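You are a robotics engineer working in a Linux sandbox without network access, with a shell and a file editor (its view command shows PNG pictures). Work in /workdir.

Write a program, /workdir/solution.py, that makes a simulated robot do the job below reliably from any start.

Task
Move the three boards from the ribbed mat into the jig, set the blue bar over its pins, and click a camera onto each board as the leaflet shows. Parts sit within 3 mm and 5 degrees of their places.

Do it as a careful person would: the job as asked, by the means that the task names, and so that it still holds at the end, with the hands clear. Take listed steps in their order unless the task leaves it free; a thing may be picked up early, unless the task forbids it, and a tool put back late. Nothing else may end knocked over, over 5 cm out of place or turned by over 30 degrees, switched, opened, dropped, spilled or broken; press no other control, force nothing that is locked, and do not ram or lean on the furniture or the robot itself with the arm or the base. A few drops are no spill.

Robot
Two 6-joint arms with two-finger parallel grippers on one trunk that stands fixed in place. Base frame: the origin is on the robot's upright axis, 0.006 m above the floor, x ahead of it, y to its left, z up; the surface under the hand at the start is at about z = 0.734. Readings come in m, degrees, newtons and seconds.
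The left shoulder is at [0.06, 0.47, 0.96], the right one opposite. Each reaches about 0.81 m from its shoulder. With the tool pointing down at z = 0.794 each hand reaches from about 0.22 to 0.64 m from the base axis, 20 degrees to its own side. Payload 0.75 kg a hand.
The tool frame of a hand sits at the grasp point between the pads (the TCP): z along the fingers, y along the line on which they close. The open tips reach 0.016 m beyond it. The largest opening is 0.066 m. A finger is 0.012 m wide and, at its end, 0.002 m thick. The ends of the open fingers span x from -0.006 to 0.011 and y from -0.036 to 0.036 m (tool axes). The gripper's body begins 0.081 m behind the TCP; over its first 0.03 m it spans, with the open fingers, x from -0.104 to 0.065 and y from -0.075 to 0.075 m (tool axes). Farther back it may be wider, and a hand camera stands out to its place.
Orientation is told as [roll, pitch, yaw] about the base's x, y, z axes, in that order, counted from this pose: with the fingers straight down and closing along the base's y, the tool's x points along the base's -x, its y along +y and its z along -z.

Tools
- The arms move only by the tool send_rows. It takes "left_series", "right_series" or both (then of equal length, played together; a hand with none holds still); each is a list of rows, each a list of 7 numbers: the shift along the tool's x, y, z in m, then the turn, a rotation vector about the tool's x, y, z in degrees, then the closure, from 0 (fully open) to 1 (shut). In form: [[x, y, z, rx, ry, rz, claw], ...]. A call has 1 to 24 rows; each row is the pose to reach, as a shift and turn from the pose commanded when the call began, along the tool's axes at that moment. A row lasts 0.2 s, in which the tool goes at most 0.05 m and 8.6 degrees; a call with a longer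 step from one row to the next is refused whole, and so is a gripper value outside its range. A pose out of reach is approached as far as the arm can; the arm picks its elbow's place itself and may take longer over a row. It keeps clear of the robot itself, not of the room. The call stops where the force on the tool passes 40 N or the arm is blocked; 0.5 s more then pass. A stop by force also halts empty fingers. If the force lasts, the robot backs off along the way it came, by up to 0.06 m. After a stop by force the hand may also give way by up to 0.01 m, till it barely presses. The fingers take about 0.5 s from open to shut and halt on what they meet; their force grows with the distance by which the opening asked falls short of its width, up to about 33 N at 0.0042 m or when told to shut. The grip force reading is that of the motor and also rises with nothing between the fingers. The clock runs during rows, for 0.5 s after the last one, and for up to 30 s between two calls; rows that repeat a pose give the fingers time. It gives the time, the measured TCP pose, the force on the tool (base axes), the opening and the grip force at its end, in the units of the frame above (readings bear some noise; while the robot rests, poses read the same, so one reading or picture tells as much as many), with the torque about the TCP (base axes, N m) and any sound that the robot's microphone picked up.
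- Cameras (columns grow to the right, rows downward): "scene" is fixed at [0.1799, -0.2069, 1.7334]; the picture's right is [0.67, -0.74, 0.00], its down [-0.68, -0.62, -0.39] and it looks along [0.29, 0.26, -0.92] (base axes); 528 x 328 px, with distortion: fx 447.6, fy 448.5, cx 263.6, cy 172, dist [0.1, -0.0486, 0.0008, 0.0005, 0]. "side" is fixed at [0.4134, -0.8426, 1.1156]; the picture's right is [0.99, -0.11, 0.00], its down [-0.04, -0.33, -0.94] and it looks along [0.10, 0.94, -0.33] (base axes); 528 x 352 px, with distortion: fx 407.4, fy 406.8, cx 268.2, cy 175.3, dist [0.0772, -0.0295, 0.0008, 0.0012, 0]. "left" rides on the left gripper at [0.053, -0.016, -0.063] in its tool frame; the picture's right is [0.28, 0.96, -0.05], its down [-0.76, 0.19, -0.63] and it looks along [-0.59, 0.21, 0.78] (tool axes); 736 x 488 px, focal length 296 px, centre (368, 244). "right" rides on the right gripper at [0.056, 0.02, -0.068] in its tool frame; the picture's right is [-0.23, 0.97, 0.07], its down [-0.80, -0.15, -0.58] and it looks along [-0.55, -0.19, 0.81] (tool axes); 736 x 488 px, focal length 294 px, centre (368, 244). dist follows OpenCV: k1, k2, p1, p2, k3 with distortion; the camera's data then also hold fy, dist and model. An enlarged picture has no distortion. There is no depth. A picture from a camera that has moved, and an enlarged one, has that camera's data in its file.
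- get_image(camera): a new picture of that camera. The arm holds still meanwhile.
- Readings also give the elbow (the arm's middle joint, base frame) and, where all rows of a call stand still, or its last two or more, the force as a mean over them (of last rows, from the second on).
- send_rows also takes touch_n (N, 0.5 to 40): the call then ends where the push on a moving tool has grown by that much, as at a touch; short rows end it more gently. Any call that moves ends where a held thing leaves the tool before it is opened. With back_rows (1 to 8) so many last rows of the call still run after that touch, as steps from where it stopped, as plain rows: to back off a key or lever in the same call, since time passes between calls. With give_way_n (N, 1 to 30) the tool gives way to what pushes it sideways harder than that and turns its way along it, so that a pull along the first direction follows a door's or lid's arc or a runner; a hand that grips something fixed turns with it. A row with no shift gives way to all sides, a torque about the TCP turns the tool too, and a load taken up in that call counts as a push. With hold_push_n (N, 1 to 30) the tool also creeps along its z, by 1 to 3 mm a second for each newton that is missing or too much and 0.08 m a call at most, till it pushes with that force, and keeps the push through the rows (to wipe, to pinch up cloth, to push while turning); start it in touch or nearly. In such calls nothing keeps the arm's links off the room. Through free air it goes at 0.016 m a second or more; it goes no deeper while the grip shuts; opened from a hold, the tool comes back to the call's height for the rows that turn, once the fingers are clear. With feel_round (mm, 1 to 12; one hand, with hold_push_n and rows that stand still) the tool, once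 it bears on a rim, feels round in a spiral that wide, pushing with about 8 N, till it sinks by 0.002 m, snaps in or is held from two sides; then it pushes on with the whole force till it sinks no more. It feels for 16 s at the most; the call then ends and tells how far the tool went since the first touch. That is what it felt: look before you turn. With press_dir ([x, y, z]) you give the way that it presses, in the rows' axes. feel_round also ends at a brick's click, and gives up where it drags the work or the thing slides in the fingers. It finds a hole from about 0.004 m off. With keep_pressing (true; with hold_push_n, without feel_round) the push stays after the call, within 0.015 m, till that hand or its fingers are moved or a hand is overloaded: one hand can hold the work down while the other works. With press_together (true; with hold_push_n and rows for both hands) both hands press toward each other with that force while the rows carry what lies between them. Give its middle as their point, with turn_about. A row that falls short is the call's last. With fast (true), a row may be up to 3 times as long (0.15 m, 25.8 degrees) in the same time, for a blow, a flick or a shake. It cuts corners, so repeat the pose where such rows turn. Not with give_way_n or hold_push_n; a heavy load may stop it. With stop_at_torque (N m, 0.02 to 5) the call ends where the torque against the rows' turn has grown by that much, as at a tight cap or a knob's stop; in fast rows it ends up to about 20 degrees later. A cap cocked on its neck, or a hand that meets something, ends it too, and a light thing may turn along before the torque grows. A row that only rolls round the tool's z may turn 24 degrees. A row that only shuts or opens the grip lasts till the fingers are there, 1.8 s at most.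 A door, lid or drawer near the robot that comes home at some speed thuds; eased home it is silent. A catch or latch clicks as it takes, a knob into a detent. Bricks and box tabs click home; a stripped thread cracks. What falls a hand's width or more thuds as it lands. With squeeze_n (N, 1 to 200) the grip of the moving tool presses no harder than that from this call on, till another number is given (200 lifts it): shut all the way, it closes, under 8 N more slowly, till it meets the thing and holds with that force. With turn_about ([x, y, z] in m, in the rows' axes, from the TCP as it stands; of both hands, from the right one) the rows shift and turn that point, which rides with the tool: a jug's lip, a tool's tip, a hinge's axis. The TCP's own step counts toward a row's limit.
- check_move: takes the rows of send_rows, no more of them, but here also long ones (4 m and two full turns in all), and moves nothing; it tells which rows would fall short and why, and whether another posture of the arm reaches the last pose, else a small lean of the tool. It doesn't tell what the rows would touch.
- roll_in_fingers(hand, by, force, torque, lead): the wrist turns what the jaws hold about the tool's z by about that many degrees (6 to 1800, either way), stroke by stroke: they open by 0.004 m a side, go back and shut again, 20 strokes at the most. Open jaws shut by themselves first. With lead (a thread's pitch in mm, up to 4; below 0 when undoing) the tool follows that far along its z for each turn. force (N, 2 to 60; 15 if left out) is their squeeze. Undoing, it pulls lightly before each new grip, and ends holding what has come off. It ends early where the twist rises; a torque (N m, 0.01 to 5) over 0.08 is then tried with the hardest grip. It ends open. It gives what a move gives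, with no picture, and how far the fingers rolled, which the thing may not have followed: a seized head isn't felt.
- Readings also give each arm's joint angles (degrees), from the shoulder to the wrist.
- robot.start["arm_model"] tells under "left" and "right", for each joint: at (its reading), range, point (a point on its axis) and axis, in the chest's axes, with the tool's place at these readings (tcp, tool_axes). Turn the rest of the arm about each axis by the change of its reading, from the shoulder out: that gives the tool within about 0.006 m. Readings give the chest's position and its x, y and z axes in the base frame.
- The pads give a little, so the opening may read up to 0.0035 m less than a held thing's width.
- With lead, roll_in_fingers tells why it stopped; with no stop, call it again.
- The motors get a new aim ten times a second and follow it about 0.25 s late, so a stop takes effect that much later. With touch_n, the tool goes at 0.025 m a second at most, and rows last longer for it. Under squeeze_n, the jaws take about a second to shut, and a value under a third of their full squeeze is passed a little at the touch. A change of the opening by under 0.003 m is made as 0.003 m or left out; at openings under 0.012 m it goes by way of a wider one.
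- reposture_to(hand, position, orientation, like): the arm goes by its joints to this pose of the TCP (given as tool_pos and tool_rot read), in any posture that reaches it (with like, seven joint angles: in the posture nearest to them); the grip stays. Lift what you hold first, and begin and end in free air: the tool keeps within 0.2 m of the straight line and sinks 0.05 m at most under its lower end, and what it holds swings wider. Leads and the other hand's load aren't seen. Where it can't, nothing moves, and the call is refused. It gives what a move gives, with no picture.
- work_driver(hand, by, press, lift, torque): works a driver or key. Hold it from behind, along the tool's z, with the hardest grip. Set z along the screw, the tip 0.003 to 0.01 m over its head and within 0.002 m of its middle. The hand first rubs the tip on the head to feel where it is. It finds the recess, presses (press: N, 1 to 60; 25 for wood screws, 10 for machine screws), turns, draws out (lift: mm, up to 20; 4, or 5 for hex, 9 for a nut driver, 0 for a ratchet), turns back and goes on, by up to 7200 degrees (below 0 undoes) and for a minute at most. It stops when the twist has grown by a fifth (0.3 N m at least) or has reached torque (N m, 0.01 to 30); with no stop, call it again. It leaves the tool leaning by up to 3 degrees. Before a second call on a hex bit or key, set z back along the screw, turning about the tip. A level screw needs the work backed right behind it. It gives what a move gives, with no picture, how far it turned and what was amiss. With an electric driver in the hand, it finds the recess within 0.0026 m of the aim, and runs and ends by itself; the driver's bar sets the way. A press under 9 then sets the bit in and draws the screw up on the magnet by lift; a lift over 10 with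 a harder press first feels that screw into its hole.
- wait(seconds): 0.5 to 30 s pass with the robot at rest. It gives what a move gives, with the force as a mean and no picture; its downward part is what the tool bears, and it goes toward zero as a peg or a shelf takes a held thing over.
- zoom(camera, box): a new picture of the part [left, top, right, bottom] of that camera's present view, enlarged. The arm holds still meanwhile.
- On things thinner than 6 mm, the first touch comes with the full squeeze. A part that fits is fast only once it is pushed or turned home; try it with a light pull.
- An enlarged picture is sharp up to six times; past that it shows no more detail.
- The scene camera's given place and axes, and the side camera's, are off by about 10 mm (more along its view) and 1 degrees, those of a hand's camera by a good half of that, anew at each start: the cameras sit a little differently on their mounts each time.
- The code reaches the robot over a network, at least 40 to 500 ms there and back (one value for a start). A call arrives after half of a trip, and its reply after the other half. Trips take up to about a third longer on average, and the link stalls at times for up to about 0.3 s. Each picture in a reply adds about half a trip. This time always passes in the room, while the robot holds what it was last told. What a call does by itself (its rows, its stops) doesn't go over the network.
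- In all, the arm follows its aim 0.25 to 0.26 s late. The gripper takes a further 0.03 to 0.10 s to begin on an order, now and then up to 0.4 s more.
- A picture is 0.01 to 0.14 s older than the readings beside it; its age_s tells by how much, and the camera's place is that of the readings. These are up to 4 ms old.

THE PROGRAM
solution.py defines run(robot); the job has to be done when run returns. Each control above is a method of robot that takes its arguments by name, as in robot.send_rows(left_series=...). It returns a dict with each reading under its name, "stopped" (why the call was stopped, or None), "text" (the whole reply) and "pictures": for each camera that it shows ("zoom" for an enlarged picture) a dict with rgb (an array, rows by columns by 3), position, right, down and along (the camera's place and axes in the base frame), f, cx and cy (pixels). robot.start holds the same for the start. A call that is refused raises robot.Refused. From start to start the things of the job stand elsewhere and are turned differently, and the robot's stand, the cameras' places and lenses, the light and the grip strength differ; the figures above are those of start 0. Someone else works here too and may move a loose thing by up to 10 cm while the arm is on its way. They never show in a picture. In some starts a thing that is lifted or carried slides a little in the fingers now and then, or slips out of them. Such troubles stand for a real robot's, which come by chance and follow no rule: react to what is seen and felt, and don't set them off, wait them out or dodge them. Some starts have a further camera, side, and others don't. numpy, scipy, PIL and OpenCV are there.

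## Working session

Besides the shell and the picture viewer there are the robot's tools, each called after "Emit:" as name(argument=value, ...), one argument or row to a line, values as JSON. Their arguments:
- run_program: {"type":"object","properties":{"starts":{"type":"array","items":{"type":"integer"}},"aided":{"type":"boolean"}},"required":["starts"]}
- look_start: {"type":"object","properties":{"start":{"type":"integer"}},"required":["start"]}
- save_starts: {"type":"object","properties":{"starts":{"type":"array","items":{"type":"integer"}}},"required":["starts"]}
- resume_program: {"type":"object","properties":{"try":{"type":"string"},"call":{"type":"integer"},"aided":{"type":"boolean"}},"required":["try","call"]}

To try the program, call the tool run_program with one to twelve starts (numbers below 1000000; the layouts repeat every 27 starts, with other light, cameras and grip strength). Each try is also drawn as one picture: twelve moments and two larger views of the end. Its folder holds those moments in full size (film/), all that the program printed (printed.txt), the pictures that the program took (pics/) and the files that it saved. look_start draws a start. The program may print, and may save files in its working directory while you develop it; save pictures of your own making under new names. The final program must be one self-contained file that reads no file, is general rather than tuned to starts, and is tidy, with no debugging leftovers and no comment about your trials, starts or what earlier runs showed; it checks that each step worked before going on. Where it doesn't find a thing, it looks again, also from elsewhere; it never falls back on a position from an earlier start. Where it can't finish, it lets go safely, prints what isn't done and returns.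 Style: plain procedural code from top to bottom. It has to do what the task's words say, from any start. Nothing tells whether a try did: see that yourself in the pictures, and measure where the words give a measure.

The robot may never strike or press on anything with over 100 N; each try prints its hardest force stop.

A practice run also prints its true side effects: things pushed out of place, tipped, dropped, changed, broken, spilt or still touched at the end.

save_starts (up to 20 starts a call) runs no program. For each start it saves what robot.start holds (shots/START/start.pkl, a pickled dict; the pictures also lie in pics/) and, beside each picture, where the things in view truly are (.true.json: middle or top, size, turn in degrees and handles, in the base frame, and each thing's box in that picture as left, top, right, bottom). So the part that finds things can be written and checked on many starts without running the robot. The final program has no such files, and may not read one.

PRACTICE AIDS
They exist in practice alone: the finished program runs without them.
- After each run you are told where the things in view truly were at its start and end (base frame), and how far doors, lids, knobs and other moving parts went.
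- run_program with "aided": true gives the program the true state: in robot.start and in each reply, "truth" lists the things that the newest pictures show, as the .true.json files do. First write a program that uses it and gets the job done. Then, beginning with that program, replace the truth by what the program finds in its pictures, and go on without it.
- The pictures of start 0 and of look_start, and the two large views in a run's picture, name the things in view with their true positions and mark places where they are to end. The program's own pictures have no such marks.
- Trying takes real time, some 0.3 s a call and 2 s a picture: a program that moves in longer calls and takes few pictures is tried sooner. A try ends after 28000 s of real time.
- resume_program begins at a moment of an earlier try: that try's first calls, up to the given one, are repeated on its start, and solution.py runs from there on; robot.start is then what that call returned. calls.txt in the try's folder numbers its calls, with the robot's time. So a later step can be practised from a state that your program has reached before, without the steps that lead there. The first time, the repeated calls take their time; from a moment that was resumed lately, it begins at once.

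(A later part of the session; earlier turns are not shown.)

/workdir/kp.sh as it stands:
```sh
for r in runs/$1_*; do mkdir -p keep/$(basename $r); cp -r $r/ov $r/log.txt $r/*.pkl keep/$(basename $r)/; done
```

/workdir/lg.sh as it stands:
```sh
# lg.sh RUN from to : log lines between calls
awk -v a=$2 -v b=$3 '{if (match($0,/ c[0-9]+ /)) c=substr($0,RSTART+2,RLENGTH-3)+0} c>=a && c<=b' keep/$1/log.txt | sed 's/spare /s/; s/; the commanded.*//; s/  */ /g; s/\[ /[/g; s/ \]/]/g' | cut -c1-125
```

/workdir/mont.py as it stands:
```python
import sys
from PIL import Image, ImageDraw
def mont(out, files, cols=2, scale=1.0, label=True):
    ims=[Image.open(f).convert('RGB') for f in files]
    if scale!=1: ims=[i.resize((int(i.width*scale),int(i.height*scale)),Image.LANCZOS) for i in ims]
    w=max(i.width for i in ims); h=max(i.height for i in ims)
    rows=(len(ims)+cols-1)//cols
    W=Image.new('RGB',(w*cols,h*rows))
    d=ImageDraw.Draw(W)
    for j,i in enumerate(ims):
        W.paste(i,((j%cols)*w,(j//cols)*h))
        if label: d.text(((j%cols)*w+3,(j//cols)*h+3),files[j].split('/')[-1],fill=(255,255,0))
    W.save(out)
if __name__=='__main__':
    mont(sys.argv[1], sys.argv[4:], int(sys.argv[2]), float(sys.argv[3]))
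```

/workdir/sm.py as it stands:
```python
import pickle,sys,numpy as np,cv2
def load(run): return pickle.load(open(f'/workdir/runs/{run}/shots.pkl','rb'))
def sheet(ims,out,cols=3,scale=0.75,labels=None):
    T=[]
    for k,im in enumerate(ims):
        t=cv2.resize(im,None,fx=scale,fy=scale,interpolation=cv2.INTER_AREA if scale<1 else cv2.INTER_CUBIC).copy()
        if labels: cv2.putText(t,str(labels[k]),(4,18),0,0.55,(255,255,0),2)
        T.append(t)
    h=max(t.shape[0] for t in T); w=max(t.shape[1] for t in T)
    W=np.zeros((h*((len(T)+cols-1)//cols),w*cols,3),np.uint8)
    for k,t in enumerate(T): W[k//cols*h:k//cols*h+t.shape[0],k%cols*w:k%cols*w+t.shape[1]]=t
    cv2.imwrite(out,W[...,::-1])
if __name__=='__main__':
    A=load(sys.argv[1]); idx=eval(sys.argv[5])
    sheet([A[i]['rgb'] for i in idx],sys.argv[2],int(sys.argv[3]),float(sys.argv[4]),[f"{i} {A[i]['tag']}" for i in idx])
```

Emit:
run_program(
  starts=[29,31,35,42,51,30,40,53],
)

```text
start 29: the program ran to its end; ended at 858 s after 437 calls; force stops 0; side effects: none; picture: runs/052_start29/film.png
truly, at the start (base frame, m): terminal board middle [0.563, 0.262, 0.758], turned -89.0 degrees; terminal board middle [0.557, 0.159, 0.758], turned 68.0 degrees; terminal board middle [0.534, 0.057, 0.758], turned 75.0 degrees; hold-down bar middle [0.368, 0.008, 0.747], turned 93.0 degrees; scanner camera module middle [0.372, -0.349, 0.756], turned 103.0 degrees; scanner camera module middle [0.376, -0.397, 0.756], turned 76.0 degrees; scanner camera module middle [0.424, -0.35, 0.756], turned -87.0 degrees; scanner camera module middle [0.425, -0.398, 0.756], turned -89.0 degrees; third receipt printer middle [0.441, 0.083, 0.763], turned to -12.8 degrees (shut 0.0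, open 40.0); second receipt printer middle [0.468, 0.196, 0.763], turned to -12.9 degrees (shut 0.0, open 40.0); ribbed foam mat middle [0.575, 0.158, 0.745], turned -107.0 degrees; module rest middle [0.399, -0.373, 0.746], turned -88.0 degrees; first receipt printer middle [0.658, 0.263, 0.77], turned to 0.0 degrees (shut 0.0, open 40.0)
truly, at the end (base frame, m): terminal board middle [0.528, -0.057, 0.762], turned -97.0 degrees; terminal board middle [0.517, -0.149, 0.762], turned -97.0 degrees; terminal board middle [0.505, -0.241, 0.762], turned -97.0 degrees; hold-down bar middle [0.469, -0.143, 0.772], turned 83.0 degrees; scanner camera module middle [0.566, -0.069, 0.766], turned -97.0 degrees; scanner camera module middle [0.543, -0.253, 0.766], turned -97.0 degrees; scanner camera module middle [0.555, -0.161, 0.766], turned -97.0 degrees; scanner camera module middle [0.425, -0.398, 0.756], turned -89.0 degrees; module rest middle [0.399, -0.373, 0.746], turned -88.0 degrees; third receipt printer middle [0.598, -0.253, 0.774], turned to -0.0 degrees (shut 0.0, open 40.0)
truly, parts that move: third receipt printer turns from 0 (shut) to 40 (open) degrees: -12.8 at the start, -85 to 0.8 on the way, -0 at the end; second receipt printer turns from 0 (shut) to 40 (open) degrees: -12.9 at the start, -85 to 3.5 on the way, -0 at the end; first receipt printer turns from 0 (shut) to 40 (open) degrees: 0 at the start, -85 to 3.7 on the way, -0 at the end
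c437 Done.
real 736 cpu 86

start 31: the program ran to its end; ended at 675 s after 342 calls; force stops 0; side effects: none; picture: runs/052_start31/film.png
truly, at the start (base frame, m): terminal board middle [0.461, 0.449, 0.763], turned 119.0 degrees; terminal board middle [0.493, 0.359, 0.763], turned 114.0 degrees; terminal board middle [0.524, 0.255, 0.763], turned -44.0 degrees; hold-down bar middle [0.333, 0.098, 0.752], turned -89.0 degrees; scanner camera module middle [0.543, -0.205, 0.761], turned 42.0 degrees; scanner camera module middle [0.529, -0.25, 0.761], turned -111.0 degrees; scanner camera module middle [0.596, -0.218, 0.761], turned -117.0 degrees; scanner camera module middle [0.578, -0.262, 0.761], turned 63.0 degrees; second receipt printer middle [0.405, 0.322, 0.768], turned to -12.9 degrees (shut 0.0, open 40.0); module rest middle [0.562, -0.233, 0.751], turned -108.0 degrees; first receipt printer middle [0.376, 0.404, 0.768], turned to -12.9 degrees (shut 0.0, open 40.0); ribbed foam mat middle [0.525, 0.365, 0.75], turned -78.0 degrees; third receipt printer middle [0.589, 0.323, 0.775], turned to 0.0 degrees (shut 0.0, open 40.0)
truly, at the end (base frame, m): terminal board middle [0.545, 0.016, 0.767], turned -84.0 degrees; terminal board middle [0.229, -0.126, 0.749], turned -162.0 degrees; terminal board middle [0.536, 0.107, 0.767], turned -84.0 degrees; hold-down bar middle [0.333, 0.098, 0.752], turned -89.0 degrees; scanner camera module middle [0.543, -0.205, 0.761], turned 42.0 degrees; scanner camera module middle [0.529, -0.25, 0.761], turned -111.0 degrees; scanner camera module middle [0.596, -0.218, 0.761], turned -117.0 degrees; scanner camera module middle [0.578, -0.262, 0.761], turned 63.0 degrees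; ribbed foam mat middle [0.525, 0.366, 0.75], turned -78.0 degrees; second receipt printer middle [0.247, -0.217, 0.761], turned to -0.0 degrees (shut 0.0, open 40.0); module rest middle [0.562, -0.233, 0.751], turned -108.0 degrees
truly, parts that move: second receipt printer turns from 0 (shut) to 40 (open) degrees: -12.9 at the start, -85 to 4.5 on the way, -0 at the end; first receipt printer turns from 0 (shut) to 40 (open) degrees: -12.9 at the start, -85 to 2.2 on the way, -0 at the end; third receipt printer turns from 0 (shut) to 40 (open) degrees: 0 at the start, -85 to 0.1 on the way, -0 at the end
c160 the board was not seen where it was expected
c175 the hand did not get to its goal
c196 the hand did not get to its goal
c214 the hand did not get to its goal
c231 the hand did not get to its goal
c248 the hand did not get to its goal
c265 the hand did not get to its goal
c285 the hand did not get to its goal
c302 the hand did not get to its goal
c323 the hand did not get to its goal
c340 the hand did not get to its goal
c340 Giving up, as no board could be put in its place
c342 Not done: board 3, the bar, camera 1, camera 2, camera 3
real 497 cpu 52

start 35: the program ran to its end; ended at 1140 s after 452 calls; force stops 0; side effects: none; picture: runs/052_start35/film.png
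truly, at the start (base frame, m): terminal board middle [0.383, 0.241, 0.757], turned 82.0 degrees; terminal board middle [0.39, 0.158, 0.757], turned 90.0 degrees; terminal board middle [0.372, 0.079, 0.757], turned -91.0 degrees; hold-down bar middle [0.372, -0.268, 0.745], turned -55.0 degrees; scanner camera module middle [0.558, -0.425, 0.754], turned -81.0 degrees; scanner camera module middle [0.566, -0.476, 0.754], turned -66.0 degrees; scanner camera module middle [0.607, -0.419, 0.754], turned -80.0 degrees; scanner camera module middle [0.617, -0.465, 0.754], turned -97.0 degrees; third receipt printer middle [0.466, 0.076, 0.769], turned to 0.0 degrees (shut 0.0, open 40.0); second receipt printer middle [0.294, 0.159, 0.761], turned to -12.9 degrees (shut 0.0, open 40.0); ribbed foam mat middle [0.411, 0.152, 0.744], turned -97.0 degrees; first receipt printer middle [0.288, 0.255, 0.761], turned to -12.9 degrees (shut 0.0, open 40.0); module rest middle [0.585, -0.445, 0.744], turned -81.0 degrees
truly, at the end (base frame, m): terminal board middle [0.547, -0.178, 0.761], turned -86.0 degrees; terminal board middle [0.553, -0.27, 0.761], turned -86.0 degrees; terminal board middle [0.541, -0.086, 0.761], turned -87.0 degrees; hold-down bar middle [0.5, -0.18, 0.77], turned -86.0 degrees; scanner camera module middle [0.587, -0.183, 0.765], turned -86.0 degrees; scanner camera module middle [0.581, -0.091, 0.765], turned -87.0 degrees; scanner camera module middle [0.593, -0.275, 0.765], turned -87.0 degrees; scanner camera module middle [0.617, -0.465, 0.754], turned -97.0 degrees; module rest middle [0.585, -0.445, 0.744], turned -81.0 degrees; ribbed foam mat middle [0.411, 0.151, 0.744], turned -97.0 degrees
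truly, parts that move: third receipt printer turns from 0 (shut) to 40 (open) degrees: 0 at the start, -85 to 0 on the way, -0 at the end; second receipt printer turns from 0 (shut) to 40 (open) degrees: -12.9 at the start, -85 to 7.4 on the way, -0 at the end; first receipt printer turns from 0 (shut) to 40 (open) degrees: -12.9 at the start, -85 to 1.1 on the way, -0 at the end
c452 Done.
real 933 cpu 132

start 42: the program ran to its end; ended at 1754 s after 807 calls; force stops 0; side effects: none; picture: runs/052_start42/film.png
truly, at the start (base frame, m): terminal board middle [0.469, 0.46, 0.768], turned 101.0 degrees; terminal board middle [0.478, 0.382, 0.768], turned 101.0 degrees; terminal board middle [0.511, 0.27, 0.768], turned 93.0 degrees; hold-down bar middle [0.341, -0.012, 0.757], turned -106.0 degrees; scanner camera module middle [0.455, -0.2, 0.766], turned 97.0 degrees; scanner camera module middle [0.455, -0.253, 0.766], turned -81.0 degrees; scanner camera module middle [0.51, -0.203, 0.766], turned 83.0 degrees; scanner camera module middle [0.505, -0.252, 0.766], turned -98.0 degrees; module rest middle [0.479, -0.226, 0.756], turned -95.0 degrees; third receipt printer middle [0.415, 0.267, 0.773], turned to -12.9 degrees (shut 0.0, open 40.0); second receipt printer middle [0.383, 0.365, 0.773], turned to -12.9 degrees (shut 0.0, open 40.0); first receipt printer middle [0.374, 0.443, 0.773], turned to -12.9 degrees (shut 0.0, open 40.0); ribbed foam mat middle [0.518, 0.379, 0.755], turned -83.0 degrees
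truly, at the end (base frame, m): terminal board middle [0.567, 0.095, 0.772], turned -89.0 degrees; terminal board middle [0.568, 0.002, 0.772], turned -89.0 degrees; terminal board middle [0.57, -0.09, 0.772], turned -89.0 degrees; hold-down bar middle [0.52, 0.002, 0.782], turned -89.0 degrees; scanner camera module middle [0.608, -0.005, 0.776], turned -86.0 degrees; scanner camera module middle [0.61, -0.097, 0.776], turned -89.0 degrees; scanner camera module middle [0.607, 0.088, 0.776], turned -87.0 degrees; scanner camera module middle [0.505, -0.255, 0.766], turned -97.0 degrees; ribbed foam mat middle [0.519, 0.379, 0.755], turned -82.0 degrees; module rest middle [0.479, -0.228, 0.756], turned -95.0 degrees
truly, parts that move: third receipt printer turns from 0 (shut) to 40 (open) degrees: -12.9 at the start, -85 to 0.2 on the way, -0 at the end; second receipt printer turns from 0 (shut) to 40 (open) degrees: -12.9 at the start, -85 to -0 on the way, -0 at the end; first receipt printer turns from 0 (shut) to 40 (open) degrees: -12.9 at the start, -85 to 0.1 on the way, -0 at the end
c168 the right row 12 (right hand): the held thing left the tool
c296 the bar is not seen on its seat
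c321 the left row 8 (left hand): the held thing left the tool
c400 the camera was not seen where it was expected
c507 the camera is not seen on its seat
c603 the right row 9 (right hand): the held thing left the tool
c648 the camera is not seen on its seat
c807 Done.
real 1459 cpu 195

start 51: the program ran to its end; ended at 2199 s after 965 calls; force stops 1, the hardest at 49 N; side effects: none; picture: runs/052_start51/film.png
truly, at the start (base frame, m): terminal board middle [0.527, 0.359, 0.752], turned 95.0 degrees; terminal board middle [0.563, 0.25, 0.752], turned 99.0 degrees; terminal board middle [0.544, 0.154, 0.752], turned -71.0 degrees; hold-down bar middle [0.38, -0.06, 0.741], turned -93.0 degrees; scanner camera module middle [0.461, -0.276, 0.75], turned -137.0 degrees; scanner camera module middle [0.422, -0.308, 0.75], turned -141.0 degrees; scanner camera module middle [0.495, -0.311, 0.75], turned 38.0 degrees; scanner camera module middle [0.456, -0.347, 0.75], turned -153.0 degrees; module rest middle [0.459, -0.31, 0.74], turned -138.0 degrees; second receipt printer middle [0.468, 0.236, 0.757], turned to -12.9 degrees (shut 0.0, open 40.0); first receipt printer middle [0.431, 0.351, 0.757], turned to -12.9 degrees (shut 0.0, open 40.0)
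truly, at the end (base frame, m): terminal board middle [0.561, 0.012, 0.756], turned -86.0 degrees; terminal board middle [0.568, -0.08, 0.756], turned -85.0 degrees; terminal board middle [0.575, -0.172, 0.756], turned -85.0 degrees; hold-down bar middle [0.521, -0.084, 0.766], turned -85.0 degrees; scanner camera module middle [0.601, 0.008, 0.76], turned -87.0 degrees; scanner camera module middle [0.616, -0.176, 0.76], turned -86.0 degrees; scanner camera module middle [0.495, -0.311, 0.75], turned 38.0 degrees; scanner camera module middle [0.608, -0.084, 0.76], turned -85.0 degrees; module rest middle [0.459, -0.31, 0.74], turned -138.0 degrees
truly, parts that move: second receipt printer turns from 0 (shut) to 40 (open) degrees: -12.9 at the start, -85 to 0.3 on the way, -0 at the end; first receipt printer turns from 0 (shut) to 40 (open) degrees: -12.9 at the start, -85 to 0 on the way, -0 at the end; third receipt printer turns from 0 (shut) to 40 (open) degrees: 0 at the start, -85 to 1.1 on the way, -0 at the end
c117 the board is not seen on its seat
c173 the board is not seen on its seat
c258 the hand did not get to its goal
c275 the hand did not get to its goal
c278 the robot refused a call: it found no way there; nothing moved
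c279 the right row 5 (right hand): the force on the tool passed its limit at 49 N (the readings are from 
c302 the left row 8 (left hand): the held thing left the tool
c347 the hand did not get to its goal
c371 the left row 15 (left hand): the held thing left the tool
c682 the jig was not seen where it was expected
c711 the camera is not seen on its seat
c804 the camera is not seen on its seat
c813 the board was not seen where it was expected
c824 the board was not seen where it was expected
c835 the board was not seen where it was expected
c846 the board was not seen where it was expected
c857 the board was not seen where it was expected
c868 the board was not seen where it was expected
c879 the board was not seen where it was expected
c890 the board was not seen where it was expected
c931 the board is not seen on its seat
c940 the board was not seen where it was expected
c951 the board was not seen where it was expected
c962 the board was not seen where it was expected
c962 Giving up, as no board could be put in its place
c965 Not done: camera 3
real 1619 cpu 186

start 30: the program ran to its end; ended at 1256 s after 511 calls; force stops 0; side effects: none; picture: runs/052_start30/film.png
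truly, at the start (base frame, m): terminal board middle [0.49, 0.364, 0.757], turned -77.0 degrees; terminal board middle [0.506, 0.283, 0.757], turned 112.0 degrees; terminal board middle [0.564, 0.165, 0.757], turned 97.0 degrees; hold-down bar middle [0.355, -0.035, 0.746], turned 102.0 degrees; scanner camera module middle [0.481, -0.274, 0.755], turned -106.0 degrees; scanner camera module middle [0.466, -0.319, 0.755], turned -111.0 degrees; scanner camera module middle [0.533, -0.287, 0.755], turned -105.0 degrees; scanner camera module middle [0.514, -0.333, 0.755], turned 66.0 degrees; second receipt printer middle [0.417, 0.247, 0.762], turned to -12.9 degrees (shut 0.0, open 40.0); third receipt printer middle [0.469, 0.154, 0.762], turned to -12.9 degrees (shut 0.0, open 40.0); module rest middle [0.499, -0.303, 0.745], turned -108.0 degrees; ribbed foam mat middle [0.551, 0.277, 0.745], turned -74.0 degrees; first receipt printer middle [0.582, 0.385, 0.769], turned to -0.0 degrees (shut 0.0, open 40.0)
truly, at the end (base frame, m): terminal board middle [0.562, 0.058, 0.761], turned -91.0 degrees; terminal board middle [0.561, -0.034, 0.761], turned -91.0 degrees; terminal board middle [0.56, -0.126, 0.761], turned -91.0 degrees; hold-down bar middle [0.513, -0.034, 0.771], turned 89.0 degrees; scanner camera module middle [0.602, 0.05, 0.765], turned -92.0 degrees; scanner camera module middle [0.466, -0.319, 0.755], turned -111.0 degrees; scanner camera module middle [0.312, -0.299, 0.74], turned -152.0 degrees; scanner camera module middle [0.514, -0.333, 0.755], turned 66.0 degrees; module rest middle [0.499, -0.302, 0.745], turned -108.0 degrees; ribbed foam mat middle [0.551, 0.278, 0.745], turned -74.0 degrees
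truly, parts that move: second receipt printer turns from 0 (shut) to 40 (open) degrees: -12.9 at the start, -85 to 1.8 on the way, -0 at the end; third receipt printer turns from 0 (shut) to 40 (open) degrees: -12.9 at the start, -85 to 0.2 on the way, -0 at the end; first receipt printer turns from 0 (shut) to 40 (open) degrees: -0 at the start, -85 to -0 on the way, -0 at the end
c71 the board is not seen on its seat
c403 the camera was not seen where it was expected
c407 the camera was not seen where it was expected
c431 the camera was not seen where it was expected
c435 the camera was not seen where it was expected
c439 the camera was not seen where it was expected
c464 the camera was not seen where it was expected
c468 the camera was not seen where it was expected
c472 the camera was not seen where it was expected
c497 the camera was not seen where it was expected
c497 Giving up, as no camera could be put in its place
c511 Not done: camera 2, camera 3
real 1037 cpu 153

start 40: the program ran to its end; ended at 1030 s after 441 calls; force stops 0; side effects: none; picture: runs/052_start40/film.png
truly, at the start (base frame, m): terminal board middle [0.431, 0.408, 0.754], turned 102.0 degrees; terminal board middle [0.494, 0.324, 0.754], turned 93.0 degrees; terminal board middle [0.504, 0.249, 0.754], turned -85.0 degrees; hold-down bar middle [0.329, -0.07, 0.743], turned -32.0 degrees; scanner camera module middle [0.44, -0.258, 0.752], turned -63.0 degrees; scanner camera module middle [0.435, -0.302, 0.752], turned 96.0 degrees; scanner camera module middle [0.491, -0.265, 0.752], turned -99.0 degrees; scanner camera module middle [0.482, -0.311, 0.752], turned -110.0 degrees; module rest middle [0.46, -0.284, 0.742], turned -99.0 degrees; second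 receipt printer middle [0.398, 0.321, 0.759], turned to -12.9 degrees (shut 0.0, open 40.0); first receipt printer middle [0.337, 0.388, 0.759], turned to -12.9 degrees (shut 0.0, open 40.0)
truly, at the end (base frame, m): terminal board middle [0.554, -0.095, 0.758], turned -88.0 degrees; terminal board middle [0.552, -0.002, 0.758], turned -88.0 degrees; terminal board middle [0.548, 0.09, 0.758], turned -88.0 degrees; hold-down bar middle [0.503, -0.004, 0.768], turned -88.0 degrees; scanner camera module middle [0.44, -0.258, 0.752], turned -63.0 degrees; scanner camera module middle [0.435, -0.302, 0.752], turned 96.0 degrees; scanner camera module middle [0.491, -0.265, 0.752], turned -99.0 degrees; scanner camera module middle [0.293, 0.203, 0.737], turned 133.0 degrees; ribbed foam mat middle [0.506, 0.347, 0.742], turned -72.0 degrees; module rest middle [0.46, -0.284, 0.742], turned -99.0 degrees
truly, parts that move: second receipt printer turns from 0 (shut) to 40 (open) degrees: -12.9 at the start, -85 to 0.2 on the way, -0 at the end; first receipt printer turns from 0 (shut) to 40 (open) degrees: -12.9 at the start, -85 to -0 on the way, -0 at the end; third receipt printer turns from 0 (shut) to 40 (open) degrees: 0 at the start, -85 to 0.6 on the way, -0 at the end
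c330 the camera was not seen where it was expected
c334 the camera was not seen where it was expected
c338 the camera was not seen where it was expected
c367 the camera was not seen where it was expected
c371 the camera was not seen where it was expected
c375 the camera was not seen where it was expected
c403 the camera was not seen where it was expected
c423 the camera was not seen where it was expected
c427 the camera was not seen where it was expected
c427 Giving up, as no camera could be put in its place
c441 Not done: camera 1, camera 2, camera 3
real 885 cpu 134

start 53: the program ran to its end; ended at 1042 s after 523 calls; force stops 0; side effects: none; picture: runs/052_start53/film.png
truly, at the start (base frame, m): terminal board middle [0.376, 0.375, 0.76], turned 92.0 degrees; terminal board middle [0.395, 0.284, 0.76], turned 99.0 degrees; terminal board middle [0.419, 0.162, 0.76], turned 111.0 degrees; hold-down bar middle [0.406, -0.052, 0.749], turned -87.0 degrees; scanner camera module middle [0.478, -0.277, 0.758], turned -85.0 degrees; scanner camera module middle [0.497, -0.324, 0.758], turned -74.0 degrees; scanner camera module middle [0.531, -0.26, 0.758], turned -81.0 degrees; scanner camera module middle [0.546, -0.307, 0.758], turned -72.0 degrees; third receipt printer middle [0.329, 0.128, 0.765], turned to -12.8 degrees (shut 0.0, open 40.0); second receipt printer middle [0.3, 0.27, 0.765], turned to -12.9 degrees (shut 0.0, open 40.0); ribbed foam mat middle [0.422, 0.278, 0.747], turned -81.0 degrees; first receipt printer middle [0.28, 0.373, 0.765], turned to -12.8 degrees (shut 0.0, open 40.0); module rest middle [0.514, -0.291, 0.748], turned -71.0 degrees
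truly, at the end (base frame, m): terminal board middle [0.544, 0.086, 0.764], turned -86.0 degrees; terminal board middle [0.55, -0.007, 0.764], turned -86.0 degrees; terminal board middle [0.556, -0.098, 0.764], turned -86.0 degrees; hold-down bar middle [0.502, -0.009, 0.774], turned -86.0 degrees; scanner camera module middle [0.585, 0.081, 0.768], turned -86.0 degrees; scanner camera module middle [0.596, -0.103, 0.768], turned -87.0 degrees; scanner camera module middle [0.59, -0.011, 0.768], turned -83.0 degrees; scanner camera module middle [0.546, -0.307, 0.758], turned -72.0 degrees; ribbed foam mat middle [0.424, 0.278, 0.747], turned -81.0 degrees; module rest middle [0.514, -0.291, 0.748], turned -71.0 degrees
truly, parts that move: third receipt printer turns from 0 (shut) to 40 (open) degrees: -12.8 at the start, -85 to 0.6 on the way, -0 at the end; second receipt printer turns from 0 (shut) to 40 (open) degrees: -12.9 at the start, -85 to 5.2 on the way, -0 at the end; first receipt printer turns from 0 (shut) to 40 (open) degrees: -12.8 at the start, -85 to 0.1 on the way, -0 at the end
c390 the camera is not seen on its seat
c523 Done.
real 943 cpu 135
```

```bash
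cd /workdir && sh kp.sh 052; grep -h "^plan" keep/052_start31/log.txt | tail -16 | cut -c1-110; sh lg.sh 052_start31 140 176
```

```text
plan board [474.7 332.  750.8] cost 4.1 left lean 10 flip 
plan board [452.  422.6 756.2] cost 1.6 left lean 15 flip 
plan board [474.7 332.  750.8] cost 12.6 left lean 35 flip 
plan board [452.  422.6 756.2] cost 9.1 left lean 35 flip 
plan board [474.7 332.  750.8] cost 10.4 left lean 10 flip ('spot', [270.0, -75.0, 748.0], -90)
plan board [271.3 -75.5 758.9] cost 3.9 right lean 25 flip 
plan board [ 223.9 -103.3  748.9] cost 348.3 right lean -35 normal ('spot', [390.0, -300.0, 748.0], -45)
plan board [ 225.  -104.1  752.8] cost 249.7 right lean -35 normal ('spot', [390.0, -300.0, 748.0], -45)
plan board [ 224.7 -103.9  752.8] cost 263.2 right lean -35 normal ('spot', [390.0, -300.0, 748.0], -45)
plan board [ 225.2 -104.3  752.8] cost 239.9 right lean -35 normal ('spot', [390.0, -300.0, 748.0], -45)
plan board [ 225.  -104.1  752.8] cost 252.5 right lean -35 normal ('spot', [390.0, -300.0, 748.0], -45)
plan board [ 225.2 -104.2  752.8] cost 242.5 right lean -35 normal ('spot', [390.0, -300.0, 748.0], -45)
plan board [ 225.1 -103.9  752.8] cost 248.9 right lean -35 normal ('spot', [390.0, -300.0, 748.0], -45)
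plan board [ 225.  -103.9  752.7] cost 253.0 right lean -35 normal ('spot', [390.0, -300.0, 748.0], -45)
plan board [ 225.2 -103.9  752.8] cost 239.3 right lean -35 normal ('spot', [390.0, -300.0, 748.0], -45)
plan board [ 225.4 -104.1  752.7] cost 233.2 right lean -35 normal ('spot', [390.0, -300.0, 748.0], -45)
 #52 c140 board approach r2 q0.90 d[-0.6 -0.9 0.1] [0.1 0.1 -0.]
 nudge c141 [0.2 0.7 -9.3] miss [0.2 -0.6 0.6] s[61.8] F[-0.8, 0.1, 1.8] w66.0
 #53 c142 board grasp r3 q0.89 d[-0.2 -0.7 0.] [-0. 0.1 0.1]
 #54 c144 board check_hold r5 q0.88 d[0.3 1.3 -0.1] [-0. -0. -0.7]
 nudge c150 [0. 0. -5.] miss [0.3 -0.4 0.9] s[31.4] F[-0.8, 2.0, 1.5] w60.0
 nudge c151 [-0.3 0.4 -5.] miss [1. -1.7 3.6] s[31.1] F[-2.3, 3.3, 3.7] w60.0
 out c154 moved [0.5 -0.6 31.2] w66.0
plan board [271.3 -75.5 758.9] cost 3.9 right lean 25 flip 
 #55 c158 board approach r32 q0.80 d[-17.6 -3. -14.5] [0.8 2.1 -7.9]
 #56 c160 board approach r8 q0.01 d[-3.4 6.3 -0.] [0. 0. -4.]
Trying again, as the board was not seen where it was expected
 #57 c165 board discover r7.5 q0.89 d[0.1 0.1 -1.] [0.6 1.3 0.2]
plan board [223.9 -103.3 748.9] cost 348.3 right lean -35 normal ('spot', [390.0, -300.0, 748.0], -45)
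 #58 c168 board approach r32 q0.82 d[23.7 3.6 -0.3] [0.2 -2.1 -1.8]
 #59 c170 board approach r8 q0.89 d[2.6 -1.9 -2.] [-0.3 -0.9 0.3]
 #60 c172 board approach r4 q0.94 d[0.5 -1. -0.5] [-0.1 -0.3 0.1]
 nudge c173 [-2.5 -2.1 -8.4] miss [0.4 -1.3 -0.1] s[33.9] F[-1.0, -2.6, 1.7] w66.0
 #61 c174 board approach r2 q0.95 d[0.3 -0.3 -0.3] [-0. -0. 0.1]
 nudge c175 [-0.3 0.8 -9.2] miss [0.3 -0.8 9.2] s[33.9] F[-0.8, -0.5, 2.5] w66.0
Trying again, as the hand did not get to its goal
```

```bash
cd /workdir && sh lg.sh 052_start40 318 368 | grep -v "nudge"; echo; sh lg.sh 052_start30 395 410 | grep -v nudge
```

```text
 #110 c319 camera approach r8 q1.00 d[1.3 0.3 0.2] [0.2 -0.1 0.1]
 #111 c321 camera approach r4 q1.00 d[0.4 0.2 0.1] [0.3 -0.1 0.2]
 #112 c323 camera approach r2 q1.00 d[0.1 0.1 0.] [-0. -0. -0.]
 #113 c325 camera grasp r3 q0.95 d[0.1 0.1 0.1] [0.1 -0. -0.]
 #114 c327 camera check_hold r5 q0.52 d[0.9 0.1 0.3] [-0.1 0.2 0.3]
== state 327 click_on cpu 95
 #115 c330 camera check_hold r5 q0.23 d[0. -4.1 0.3] [-0. 0.3 1.2]
Trying again, as the camera was not seen where it was expected
plan camera [589.8 89.4 848.3] cost 7.5 left lean 30 flip 
== state 332 click_on cpu 97
 #116 c334 camera check_hold r5 q0.23 d[1.4 -0.3 -0.3] [-0.4 -21.1 2.9]
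Trying again, as the camera was not seen where it was expected
plan camera [545.8 40.3 853.6] cost 13.4 left lean 30 flip 
== state 336 click_on cpu 103
 #117 c338 camera check_hold r5 q0.23 d[-0.4 -4.4 0.6] [0.6 21. 3.]
Trying again, as the camera was not seen where it was expected
plan camera [506.3 85.3 850.1] cost 13.6 left lean 30 flip ('spot', [350.0, -50.0, 737.0], -30)
 out c349 moved [-0. 0.2 30.] w15.2
plan camera [350.4 -50.3 734.] cost 2.4 left lean 30 flip 
 #118 c352 camera approach r32 q1.00 d[-2.1 -0.8 -0.6] [-0.3 0.5 -0.2]
 #119 c354 camera approach r8 q1.00 d[1.2 0.6 0.3] [0.3 0.1 0.1]
 #120 c356 camera approach r4 q1.00 d[0.3 -0. 0.1] [0.1 0.2 0.1]
 #121 c358 camera approach r2 q1.00 d[0.2 0.3 0.3] [0.2 0. -0.]
 #122 c362 camera grasp r3 q0.93 d[0.3 0.1 -0.2] [0.1 -0.3 0.1]
 #123 c364 camera check_hold r5 q0.43 d[0.4 1.8 0.8] [-0. 0.4 0.2]
== state 364 click_on cpu 111
 #124 c367 camera check_hold r5 q0.35 d[0. 0.1 0.2] [0.3 -0.1 0.2]
Trying again, as the camera was not seen where it was expected
plan camera [588.8 89.1 852.] cost 7.9 left lean 31 flip 
== state 369 click_on cpu 113

 #145 c395 camera approach r8 q1.00 d[-0.4 -0.8 -0.1] [-0.8 0.1 -0.3]
 #146 c397 camera approach r4 q1.00 d[0.1 -0.6 0.1] [-0.1 -0.1 -0.]
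 #147 c399 camera approach r2 q0.99 d[-0.1 0.3 0.1] [-0.1 0. -0.1]
 #148 c401 camera grasp r3 q0.89 d[-0.1 -0.6 -0.3] [-0.2 -0.3 -0.1]
 #149 c403 camera check_hold r5 q0.18 d[-0.1 0.4 -0.] [-0. -0. -2.]
Trying again, as the camera was not seen where it was expected
plan camera [515.8 -283.6 822.5] cost 9.9 right lean 35 flip 
== state 405 click_on cpu 117
 #150 c407 camera check_hold r5 q0.18 d[-0.1 0.3 0.] [-0. -0. 0.]
Trying again, as the camera was not seen where it was expected
plan camera [549.7 -8.3 847.3] cost 12.1 right lean 35 flip ('spot', [350.0, 75.0, 737.0], 30)
```

```bash
cd /workdir && cat ov.py; python mont.py v/a.png 3 0.6 keep/052_start40/ov/113.jpg keep/052_start40/ov/114.jpg keep/052_start40/ov/115.jpg keep/052_start30/ov/148.jpg keep/052_start30/ov/149.jpg keep/052_start30/ov/150.jpg
```

```text
import sys,cv2,glob
from sm import sheet
run=sorted(glob.glob(f'runs/*{sys.argv[1]}'))[-1]; idx=list(eval(sys.argv[2])); cols=int(sys.argv[3]) if len(sys.argv)>3 else 4
sheet([cv2.imread(f'{run}/ov/{i}.jpg')[...,::-1] for i in idx],'v/a.png',cols,min(1,1600/736/cols),idx)
```

View /workdir/v/a.png

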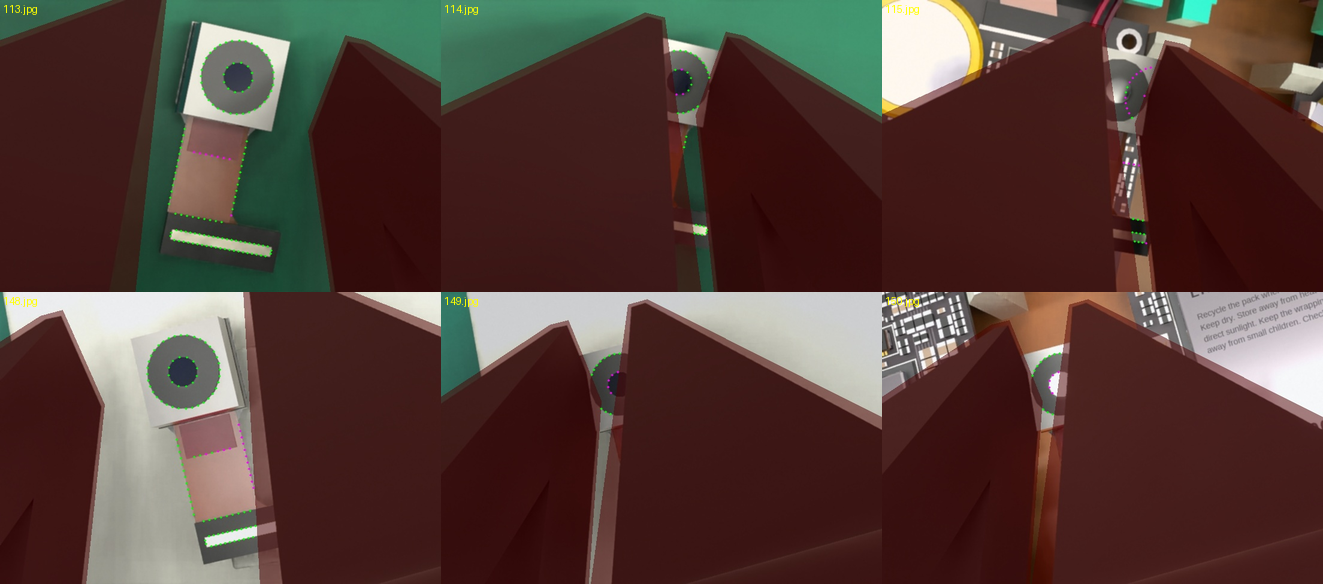

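```bash
cd /workdir && cat vis.py
```

```text
from itertools import product

import cv2
import numpy as np
from numpy.linalg import inv, norm
from scipy.spatial.transform import Rotation

# ---------------------------------------------------------------- poses (mm, degrees)


def pose(position=(0, 0, 0), turn=(0, 0, 0)):
    """4x4 pose from a position and a rotation vector."""
    T = np.eye(4)
    T[:3, :3] = Rotation.from_rotvec(turn, degrees=True).as_matrix()
    T[:3, 3] = position
    return T


def from_axes(axes, position):
    return pose(1000 * np.array(position), Rotation.from_matrix(np.transpose(axes)).as_rotvec(degrees=True))


def raised(place, height):
    return pose((0, 0, height)) @ place


def turn_of(T):
    return Rotation.from_matrix(T[:3, :3]).as_rotvec(degrees=True)


def yaw_of(T):
    return np.degrees(np.arctan2(T[1, 0], T[0, 0]))


def apply(T, points):
    return np.asarray(points, float) @ T[:3, :3].T + T[:3, 3]


# ---------------------------------------------------------------- shapes of the things
# A shape is a list of edge samples: point, direction, height of the foot below it, tint.
# The tint is the change of colour met when crossing the edge from its right to its left.

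TINTS = np.array([[.4, .4, .4], [-.4, -.4, -.4], [.5, .5, -1], [1, 0, -1], [-1, 0, 1], [0, -1, 1], [0, -.2, 1], [.4, -.9, 1]],
                 np.float32)
LIGHT, DARK, YELLOW, ORANGE, STEEL, BLUE, SKY, ROYAL = range(8)


def line(start, end, tint, step, foot=None):
    start, end = np.array(start, float), np.array(end, float)
    count = max(1, int(norm(end - start) / step))
    points = start + (end - start) * np.arange(1, count + 1)[:, None] / (count + 1)
    feet = points[:, 2] if foot is None else np.full(count, foot)
    return np.c_[points, np.tile((end - start) / norm(end - start), (count, 1)), feet, np.full(count, tint)]


def patch(x0, x1, y0, y1, z, tint, step, foot=None, sides=(0, 1, 2, 3)):
    corners = [(x0, y0, z), (x1, y0, z), (x1, y1, z), (x0, y1, z), (x0, y0, z)]
    return np.vstack([line(corners[i], corners[i + 1], tint, step, foot) for i in sides])


def disc(x, y, z, radius, tint, count, foot=None):
    c, s = np.cos(np.arange(count) * 2 * np.pi / count), np.sin(np.arange(count) * 2 * np.pi / count)
    one = np.ones(count)
    return np.c_[x + radius * c, y + radius * s, z * one, -s, c, 0 * one, (z if foot is None else foot) * one, tint * one]


def print_frame(x0, x1, y0, y1, step, sides=(0, 1, 2, 3)):
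    w = 0.24
    return np.vstack([patch(x0 - w, x1 + w, y0 - w, y1 + w, 0, LIGHT, step, sides=sides),
                      patch(x0 + w, x1 - w, y0 + w, y1 - w, 0, DARK, step, sides=sides)])


def moved(shape, place):
    points = apply(place, shape[:, :3])
    return np.c_[points, shape[:, 3:6] @ place[:3, :3].T, shape[:, 6] + points[:, 2] - shape[:, 2], shape[:, 7]]


def chamfered(face, crest, back):
    return (face, 0), (face, 16.2), (crest, 20.5), (back, 20.5), (back, 0)


def outline(corners, eye, tint, step):
    """The edges that bound a convex body as seen from eye."""
    shadow = (corners - eye)[:, :2] / (eye[2] - corners[:, 2:])
    ring = corners[cv2.convexHull(np.float32(shadow), returnPoints=False)[:, 0]]
    return np.vstack([line(a, b, tint, step) for a, b in zip(ring, np.roll(ring, -1, axis=0))])


def fingers_shape(width):
    edges = []
    for side in (1, -1):
        corners = np.array([(12, 12.6, -9), (7.04, 1.66, 16), (7.04, .06, 16), (-2.94, .06, 16), (-17.06, 3.9, -24)])
        corners = ((corners + (0, width / 2, 0)) * (1, side, 1))[::side]
        edges += [line(a, b, DARK, 0.8) for a, b in zip(corners, corners[1:])]
    return np.vstack(edges)


BOARD_ROUGH = np.vstack([
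    patch(-60.8, -28.8, -30.1, 30.7, .5, LIGHT, 3), disc(46.5, 16.5, 4.5, 12.1, YELLOW, 24, foot=.6),
    disc(46.5, 16.5, 4.75, 9.85, STEEL, 20), patch(45, 53.5, -20.1, -11.9, 3.6, LIGHT, 3)])
BOARD_FINE = np.vstack(
    [disc(-33.1 - 7.6 * i, y, .67, 1, DARK, 8) for i in range(4) for y in (22, 7.8, -6.8, -21)]
    + [disc(-22.5, y, 0, 1.69, LIGHT, 12) for y in np.arange(-17, 19, 5)]
    + [disc(x, y, 0, 2.65, LIGHT, 16) for x, y in ((57.5, -23.1), (5.5, 27), (2.5, -26.5), (-25, 25.5), (-25.5, -24))]
    + [print_frame(-18, 26, -17, 24, 2), print_frame(28.38, 34.19, -13.84, -1.19, 1)])
MODULE_EDGES = np.vstack([
    disc(0, 0, 4.44, 3.27, DARK, 36, foot=4), disc(0, 0, 4.44, 1.33, BLUE, 12),
    patch(-15.86, -14.91, -7.4, 2.37, .79, LIGHT, .45), patch(-13.3, -5, -3.02, 3.02, .26, ORANGE, .6, sides=(0, 2)),
    line((-7.53, 2.3, .37), (-7.53, -2.3, .37), BLUE, .6), line((-13.5, -2.8, .79), (-13.5, 2.8, .79), STEEL, .6, foot=.26)])
SLOTS = (92, 0, -92)
JIG_EDGES = np.vstack(
    [patch(-105.7, 105.7, -155.7, 155.7, 0, ORANGE, 6, foot=-7.6)]
    + [patch(-87.6, 98, y - 21.8, y + 21.8, 9.7, STEEL, 6, foot=0, sides=(0, 1, 2)) for y in SLOTS])
JIG_POSTS = [np.array(corners) * (1, side, 1) + (0, slot, 0) for slot in SLOTS for side in (1, -1) for corners in (
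    *([(x, y, z) for x in ends for y, z in chamfered(30.9, 33.5, 36.6)] for ends in ((-67.8, -58.7), (2.1, 14.2))),
    [(x, y, z) for x, z in chamfered(24.7, 27.6, 29.8) for y in (27.9, 35)],
    [(x, y, z) for x, z in chamfered(-91.2, -94.3, -97.3) for y in (16, 25.1)])]
BAR_EDGES = np.vstack([patch(-148, 148, -7.7, 7.7, 0, ROYAL, 3, sides=(0, 2)), patch(-151.8, 151.8, -7.7, 7.7, 0, ROYAL, 1, sides=(1, 3)),
                       disc(-142, 0, 0, 4.72, DARK, 28), disc(142, 0, 0, 4.72, DARK, 28)])
REST_EDGES = patch(-48, 48, -52, 52, 0, LIGHT, 4)

# ---------------------------------------------------------------- finding shapes in pictures


def make_view(picture, correction=np.eye(4)):
    return {"pose": from_axes([picture["right"], picture["down"], picture["along"]], picture["position"]) @ correction,
            "f": picture["f"], "centre": np.array([picture["cx"], picture["cy"]]) - 0.5,
            "rgb": cv2.GaussianBlur(picture["rgb"].astype(np.float32), (0, 0), 0.7),
            "open": np.ones(picture["rgb"].shape[:2], np.uint8)}


def pixels(view, local):
    """Pixels of points given in the camera's axes."""
    return local[..., :2] / np.maximum(local[..., 2:], 1) * view["f"] + view["centre"]


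def sample(image, at):
    at = at.astype(np.float32)
    return cv2.remap(image, at[..., 0], at[..., 1], cv2.INTER_LINEAR)


def silhouette(shape, eye):
    """Edge points as seen from eye: a side that faces it shows its foot."""
    points = shape[:, :3].copy()
    facing = np.cross(eye - points, shape[:, 3:6])[:, 2] > 0
    points[facing, 2] = shape[facing, 6]
    return points


def match_edges(view, shape, place, reach):
    """Looks across each edge of the shape for the step in colour that belongs to it."""
    to_camera = inv(view["pose"]) @ place
    points = silhouette(shape, inv(to_camera)[:3, 3])
    local = apply(to_camera, points)
    at = pixels(view, local)
    shown = (sample(view["open"], at[None])[0] > 0) & (local[:, 2] > 10)
    points, local, at, shape = points[shown], local[shown], at[shown], shape[shown]
    if not shown.any():
        return points, at, at, np.zeros(0, bool)
    along = pixels(view, local + 0.1 * shape[:, 3:6] @ to_camera[:3, :3].T) - at
    along /= norm(along, axis=1, keepdims=True)
    across = np.c_[along[:, 1], -along[:, 0]]
    span = int(np.clip(reach * view["f"] / np.median(local[:, 2]), 2, 40)) + 2
    steps = np.arange(-span, span + 1)
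    strip = sum(sample(view["rgb"], at[:, None] + steps[:, None] * across[:, None] + k * along[:, None]) for k in (-1, 0, 1)) / 3
    rise = np.einsum("nsc,nc->ns", strip[:, 2:] - strip[:, :-2], TINTS[shape[:, 7].astype(int)])
    before, here, after = rise[:, :-2], rise[:, 1:-1], rise[:, 2:]
    merit = np.sqrt(here * ((here >= before) & (here > after) & (here > 7))) * np.exp(-(steps[2:-2] / span) ** 2)
    best = np.arange(len(at)), merit.argmax(1)
    offset = steps[2:-2][best[1]] + (before - after)[best] / np.minimum(2 * (before - 2 * here + after)[best], -1e-6)
    return points, at + offset[:, None] * across, across, merit[best] > 0


def fit(sights, guess, reaches, leeway=(15, 15, 15, 3, 3, 10), place=None):
    """Pose at which the shapes lie on their edges in the views, and the share of edges found there."""
    place = guess if place is None else place
    stiffness = 1 / np.square(leeway)
    for reach in reaches:
        matches = [match_edges(view, shape, place, reach) for view, shape in sights]
        for _ in range(3):
            drift = inv(guess) @ place
            normal, pull, hits = np.diag(stiffness), stiffness * np.r_[drift[:3, 3], turn_of(drift)], []
            for (view, _), (points, edge, across, found) in zip(sights, matches):
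                to_camera = inv(view["pose"]) @ place
                local = apply(to_camera, points)
                scale = view["f"] / local[:, 2]
                error = ((pixels(view, local) - edge) * across).sum(1)
                slope = scale[:, None] * np.c_[across, -(across * local[:, :2]).sum(1) / local[:, 2]] @ to_camera[:3, :3]
                slope = np.c_[slope, np.radians(np.cross(points, slope))]
                spread = np.maximum(0.6, reach * scale / 2.5)
                weight = found / (1 + (error / spread) ** 2) ** 2 / (2 * spread) ** 2
                normal += slope.T @ (slope * weight[:, None])
                pull += slope.T @ (weight * error)
                hits += list(found & (abs(error) < np.maximum(1, reach * scale / 2)))
            change = -np.linalg.solve(normal, pull)
            place = place @ pose(change[:3], change[3:])
    return place, np.sum(hits) / max(len(hits), 60)


def top_view(view, frame, half, grain):
    """The picture laid on the plane z = 0 of frame: rows run along y, columns along x."""
    xs, ys = (np.arange(-n, n + 1) * grain for n in np.ceil(np.divide(half, grain)))
    local = apply(inv(view["pose"]) @ frame, np.stack(np.broadcast_arrays(xs, ys[:, None], 0), -1))
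    at = pixels(view, local)
    blur = 0.4 * grain * view["f"] / norm(view["pose"][:3, 3] - frame[:3, 3])
    shown = cv2.erode(sample(view["open"], at) * (local[..., 2] > 10), np.ones((5, 5)))
    return sample(cv2.GaussianBlur(view["rgb"], (0, 0), blur), at), shown


def scan(view, shape, guess, reach, twist, grain, count=1):
    """The likeliest poses of the shape in its plane, within reach and twist of the guess."""
    eye = apply(inv(guess), view["pose"][:3, 3])
    rim = int(norm(shape[:, :3], axis=1).max() * 1.2 / grain) + 2
    turns = np.linspace(-twist, twist, 2 * int(twist * rim / 150) + 3)
    image, shown = top_view(view, guess, np.ones(2) * reach + rim * grain, grain)
    image = cv2.GaussianBlur(image, (0, 0), 1)
    angles = np.arange(16) * np.pi / 8
    answer = {}
    for tint in np.unique(shape[:, 7]):
        down, right = np.gradient(image @ TINTS[int(tint)])
        gain = shown / (np.hypot(down, right) + 1 + image.mean(2) / 25)
        answer[tint] = [((right * np.cos(a) + down * np.sin(a)) * gain).astype(np.float32) for a in angles]
    size = np.subtract(shown.shape, 2 * rim)
    best, best_turn = np.full(size, -1e9, np.float32), np.zeros(size)
    for turn in turns:
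        turned = pose(turn=(0, 0, turn))
        points = silhouette(shape, apply(inv(turned), eye))
        points = apply(turned, [points, points + shape[:, 3:6]])
        points, onward = eye + (points - eye) * eye[2] / (eye[2] - points[..., 2:])
        cells = np.clip(np.round(points[:, :2] / grain).astype(int) + rim, 0, 2 * rim)
        facing = np.round(np.arctan2((onward - points)[:, 0], (points - onward)[:, 1]) * 8 / np.pi).astype(int) % 16
        score = np.zeros(size, np.float32)
        for (x, y), way, tint in zip(cells, facing, shape[:, 7]):
            score += answer[tint][way][y:y + size[0], x:x + size[1]]
        best_turn[score > best] = turn
        best = np.maximum(best, score)
    best -= np.float32(0.002 * best.max() * norm(np.indices(size).T / size - 0.5, axis=2).T)
    places = []
    for _ in range(count):
        y, x = np.unravel_index(best.argmax(), size)
        places.append(guess @ pose(((x - size[1] // 2) * grain, (y - size[0] // 2) * grain, 0), (0, 0, best_turn[y, x])))
        cv2.circle(best, (int(x), int(y)), rim // 2, -1e9, -1)
    return places


def yellow(rgb):
    red, green, blue = np.moveaxis(rgb, -1, 0)
    return (blue < 0.58 * green) & (red > 0.9 * green) & (red < 1.24 * green)


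def tumbled_boards(view, bench):
    """Poses for boards that lie askew: any yellow ring may hold a coin cell, with the white keypad in some direction from it."""
    turns = Rotation.from_euler("xyz", list(product(range(-50, 51, 10), range(-48, 25, 6), range(0, 360, 3))), degrees=True)
    square, coin = patch(-1, 1, -1, 1, 0, LIGHT, .3)[:, :3], np.array([46.5, 16.5, 3])
    rims = [(square * (16 + out, 30 + out, 1) - (44.8, 0, 0) - coin) @ turns.inv().as_matrix() for out in (-3, 3)]
    rings, places = cv2.dilate(np.uint8(yellow(view["rgb"])), np.ones((5, 5))), []
    for ring in cv2.findContours(rings, cv2.RETR_EXTERNAL, cv2.CHAIN_APPROX_NONE)[0]:
        (middle, radius), fits = cv2.minEnclosingCircle(ring), []
        for blur in (1.5, 2.5, 3.5, 4.5):
            centre = apply(view["pose"], np.r_[middle - view["centre"], view["f"]] * 12.2 / max(radius - blur, 1))
            if -20 < centre[2] - bench < 140:
                inside, outside = (sample(view["rgb"].min(2), pixels(view, apply(inv(view["pose"]), centre + rim))) for rim in rims)
                for turn in turns[np.argsort((outside - inside).clip(-60).sum(1))[:4]].as_rotvec(degrees=True):
                    fits.append(fit([(view, BOARD_ROUGH)], pose(centre, turn) @ pose(-coin), (6, 4.5, 3, 2, 1.5)))
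        places += [place for place, _ in sorted(fits, key=lambda result: result[1])[-2:]]
    return places


def shape_from(eye, edges, kind):
    """The edges, with the outlines of the kind's posts, as far as none of its covers hides them from eye."""
    shape = np.vstack([edges] + [outline(post, eye, SKY, 3) for post in kind.get("posts", ())])
    for frame, box in kind.get("covers", ()):
        start, ends = apply(inv(frame), eye), apply(inv(frame), silhouette(shape, eye))
        crossings = (np.reshape(box, (3, 2)).T[:, None] - start) / (ends - start)
        entering, leaving = crossings.min(0).max(1), crossings.max(0).min(1)
        shape = shape[(entering > leaving) | (leaving > 0.999)]
    return shape


def home_in(view, kind, guesses, reach, twist):
    """Scans and fits ever finer shapes round one guess after another; gives the best pose and its share of edges found."""
    stages = [stage for stage in kind["stages"][:-1] if reach > 2.5 * stage[1]] + kind["stages"][-1:]
    leeway = (reach, reach, min(reach / 3, 10), kind["sway"], 2, twist)
    results = []
    for guess in guesses:
        place, near = guess, (reach, twist)
        for stage, (edges, grain) in enumerate(stages):
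            shape = shape_from(apply(inv(place), view["pose"][:3, 3]), edges, kind)
            place = scan(view, shape, place, *near, grain)[0]
            prior = prior if stage else place
            place, share = fit([(view, shape)], prior, grain * np.array([3, 2, 1.4, 1, 1]), leeway, place)
            near = (2 * grain, 2)
        results.append((place, share))
        if share > 0.8:
            break
    return max(results, key=lambda result: result[1])
```

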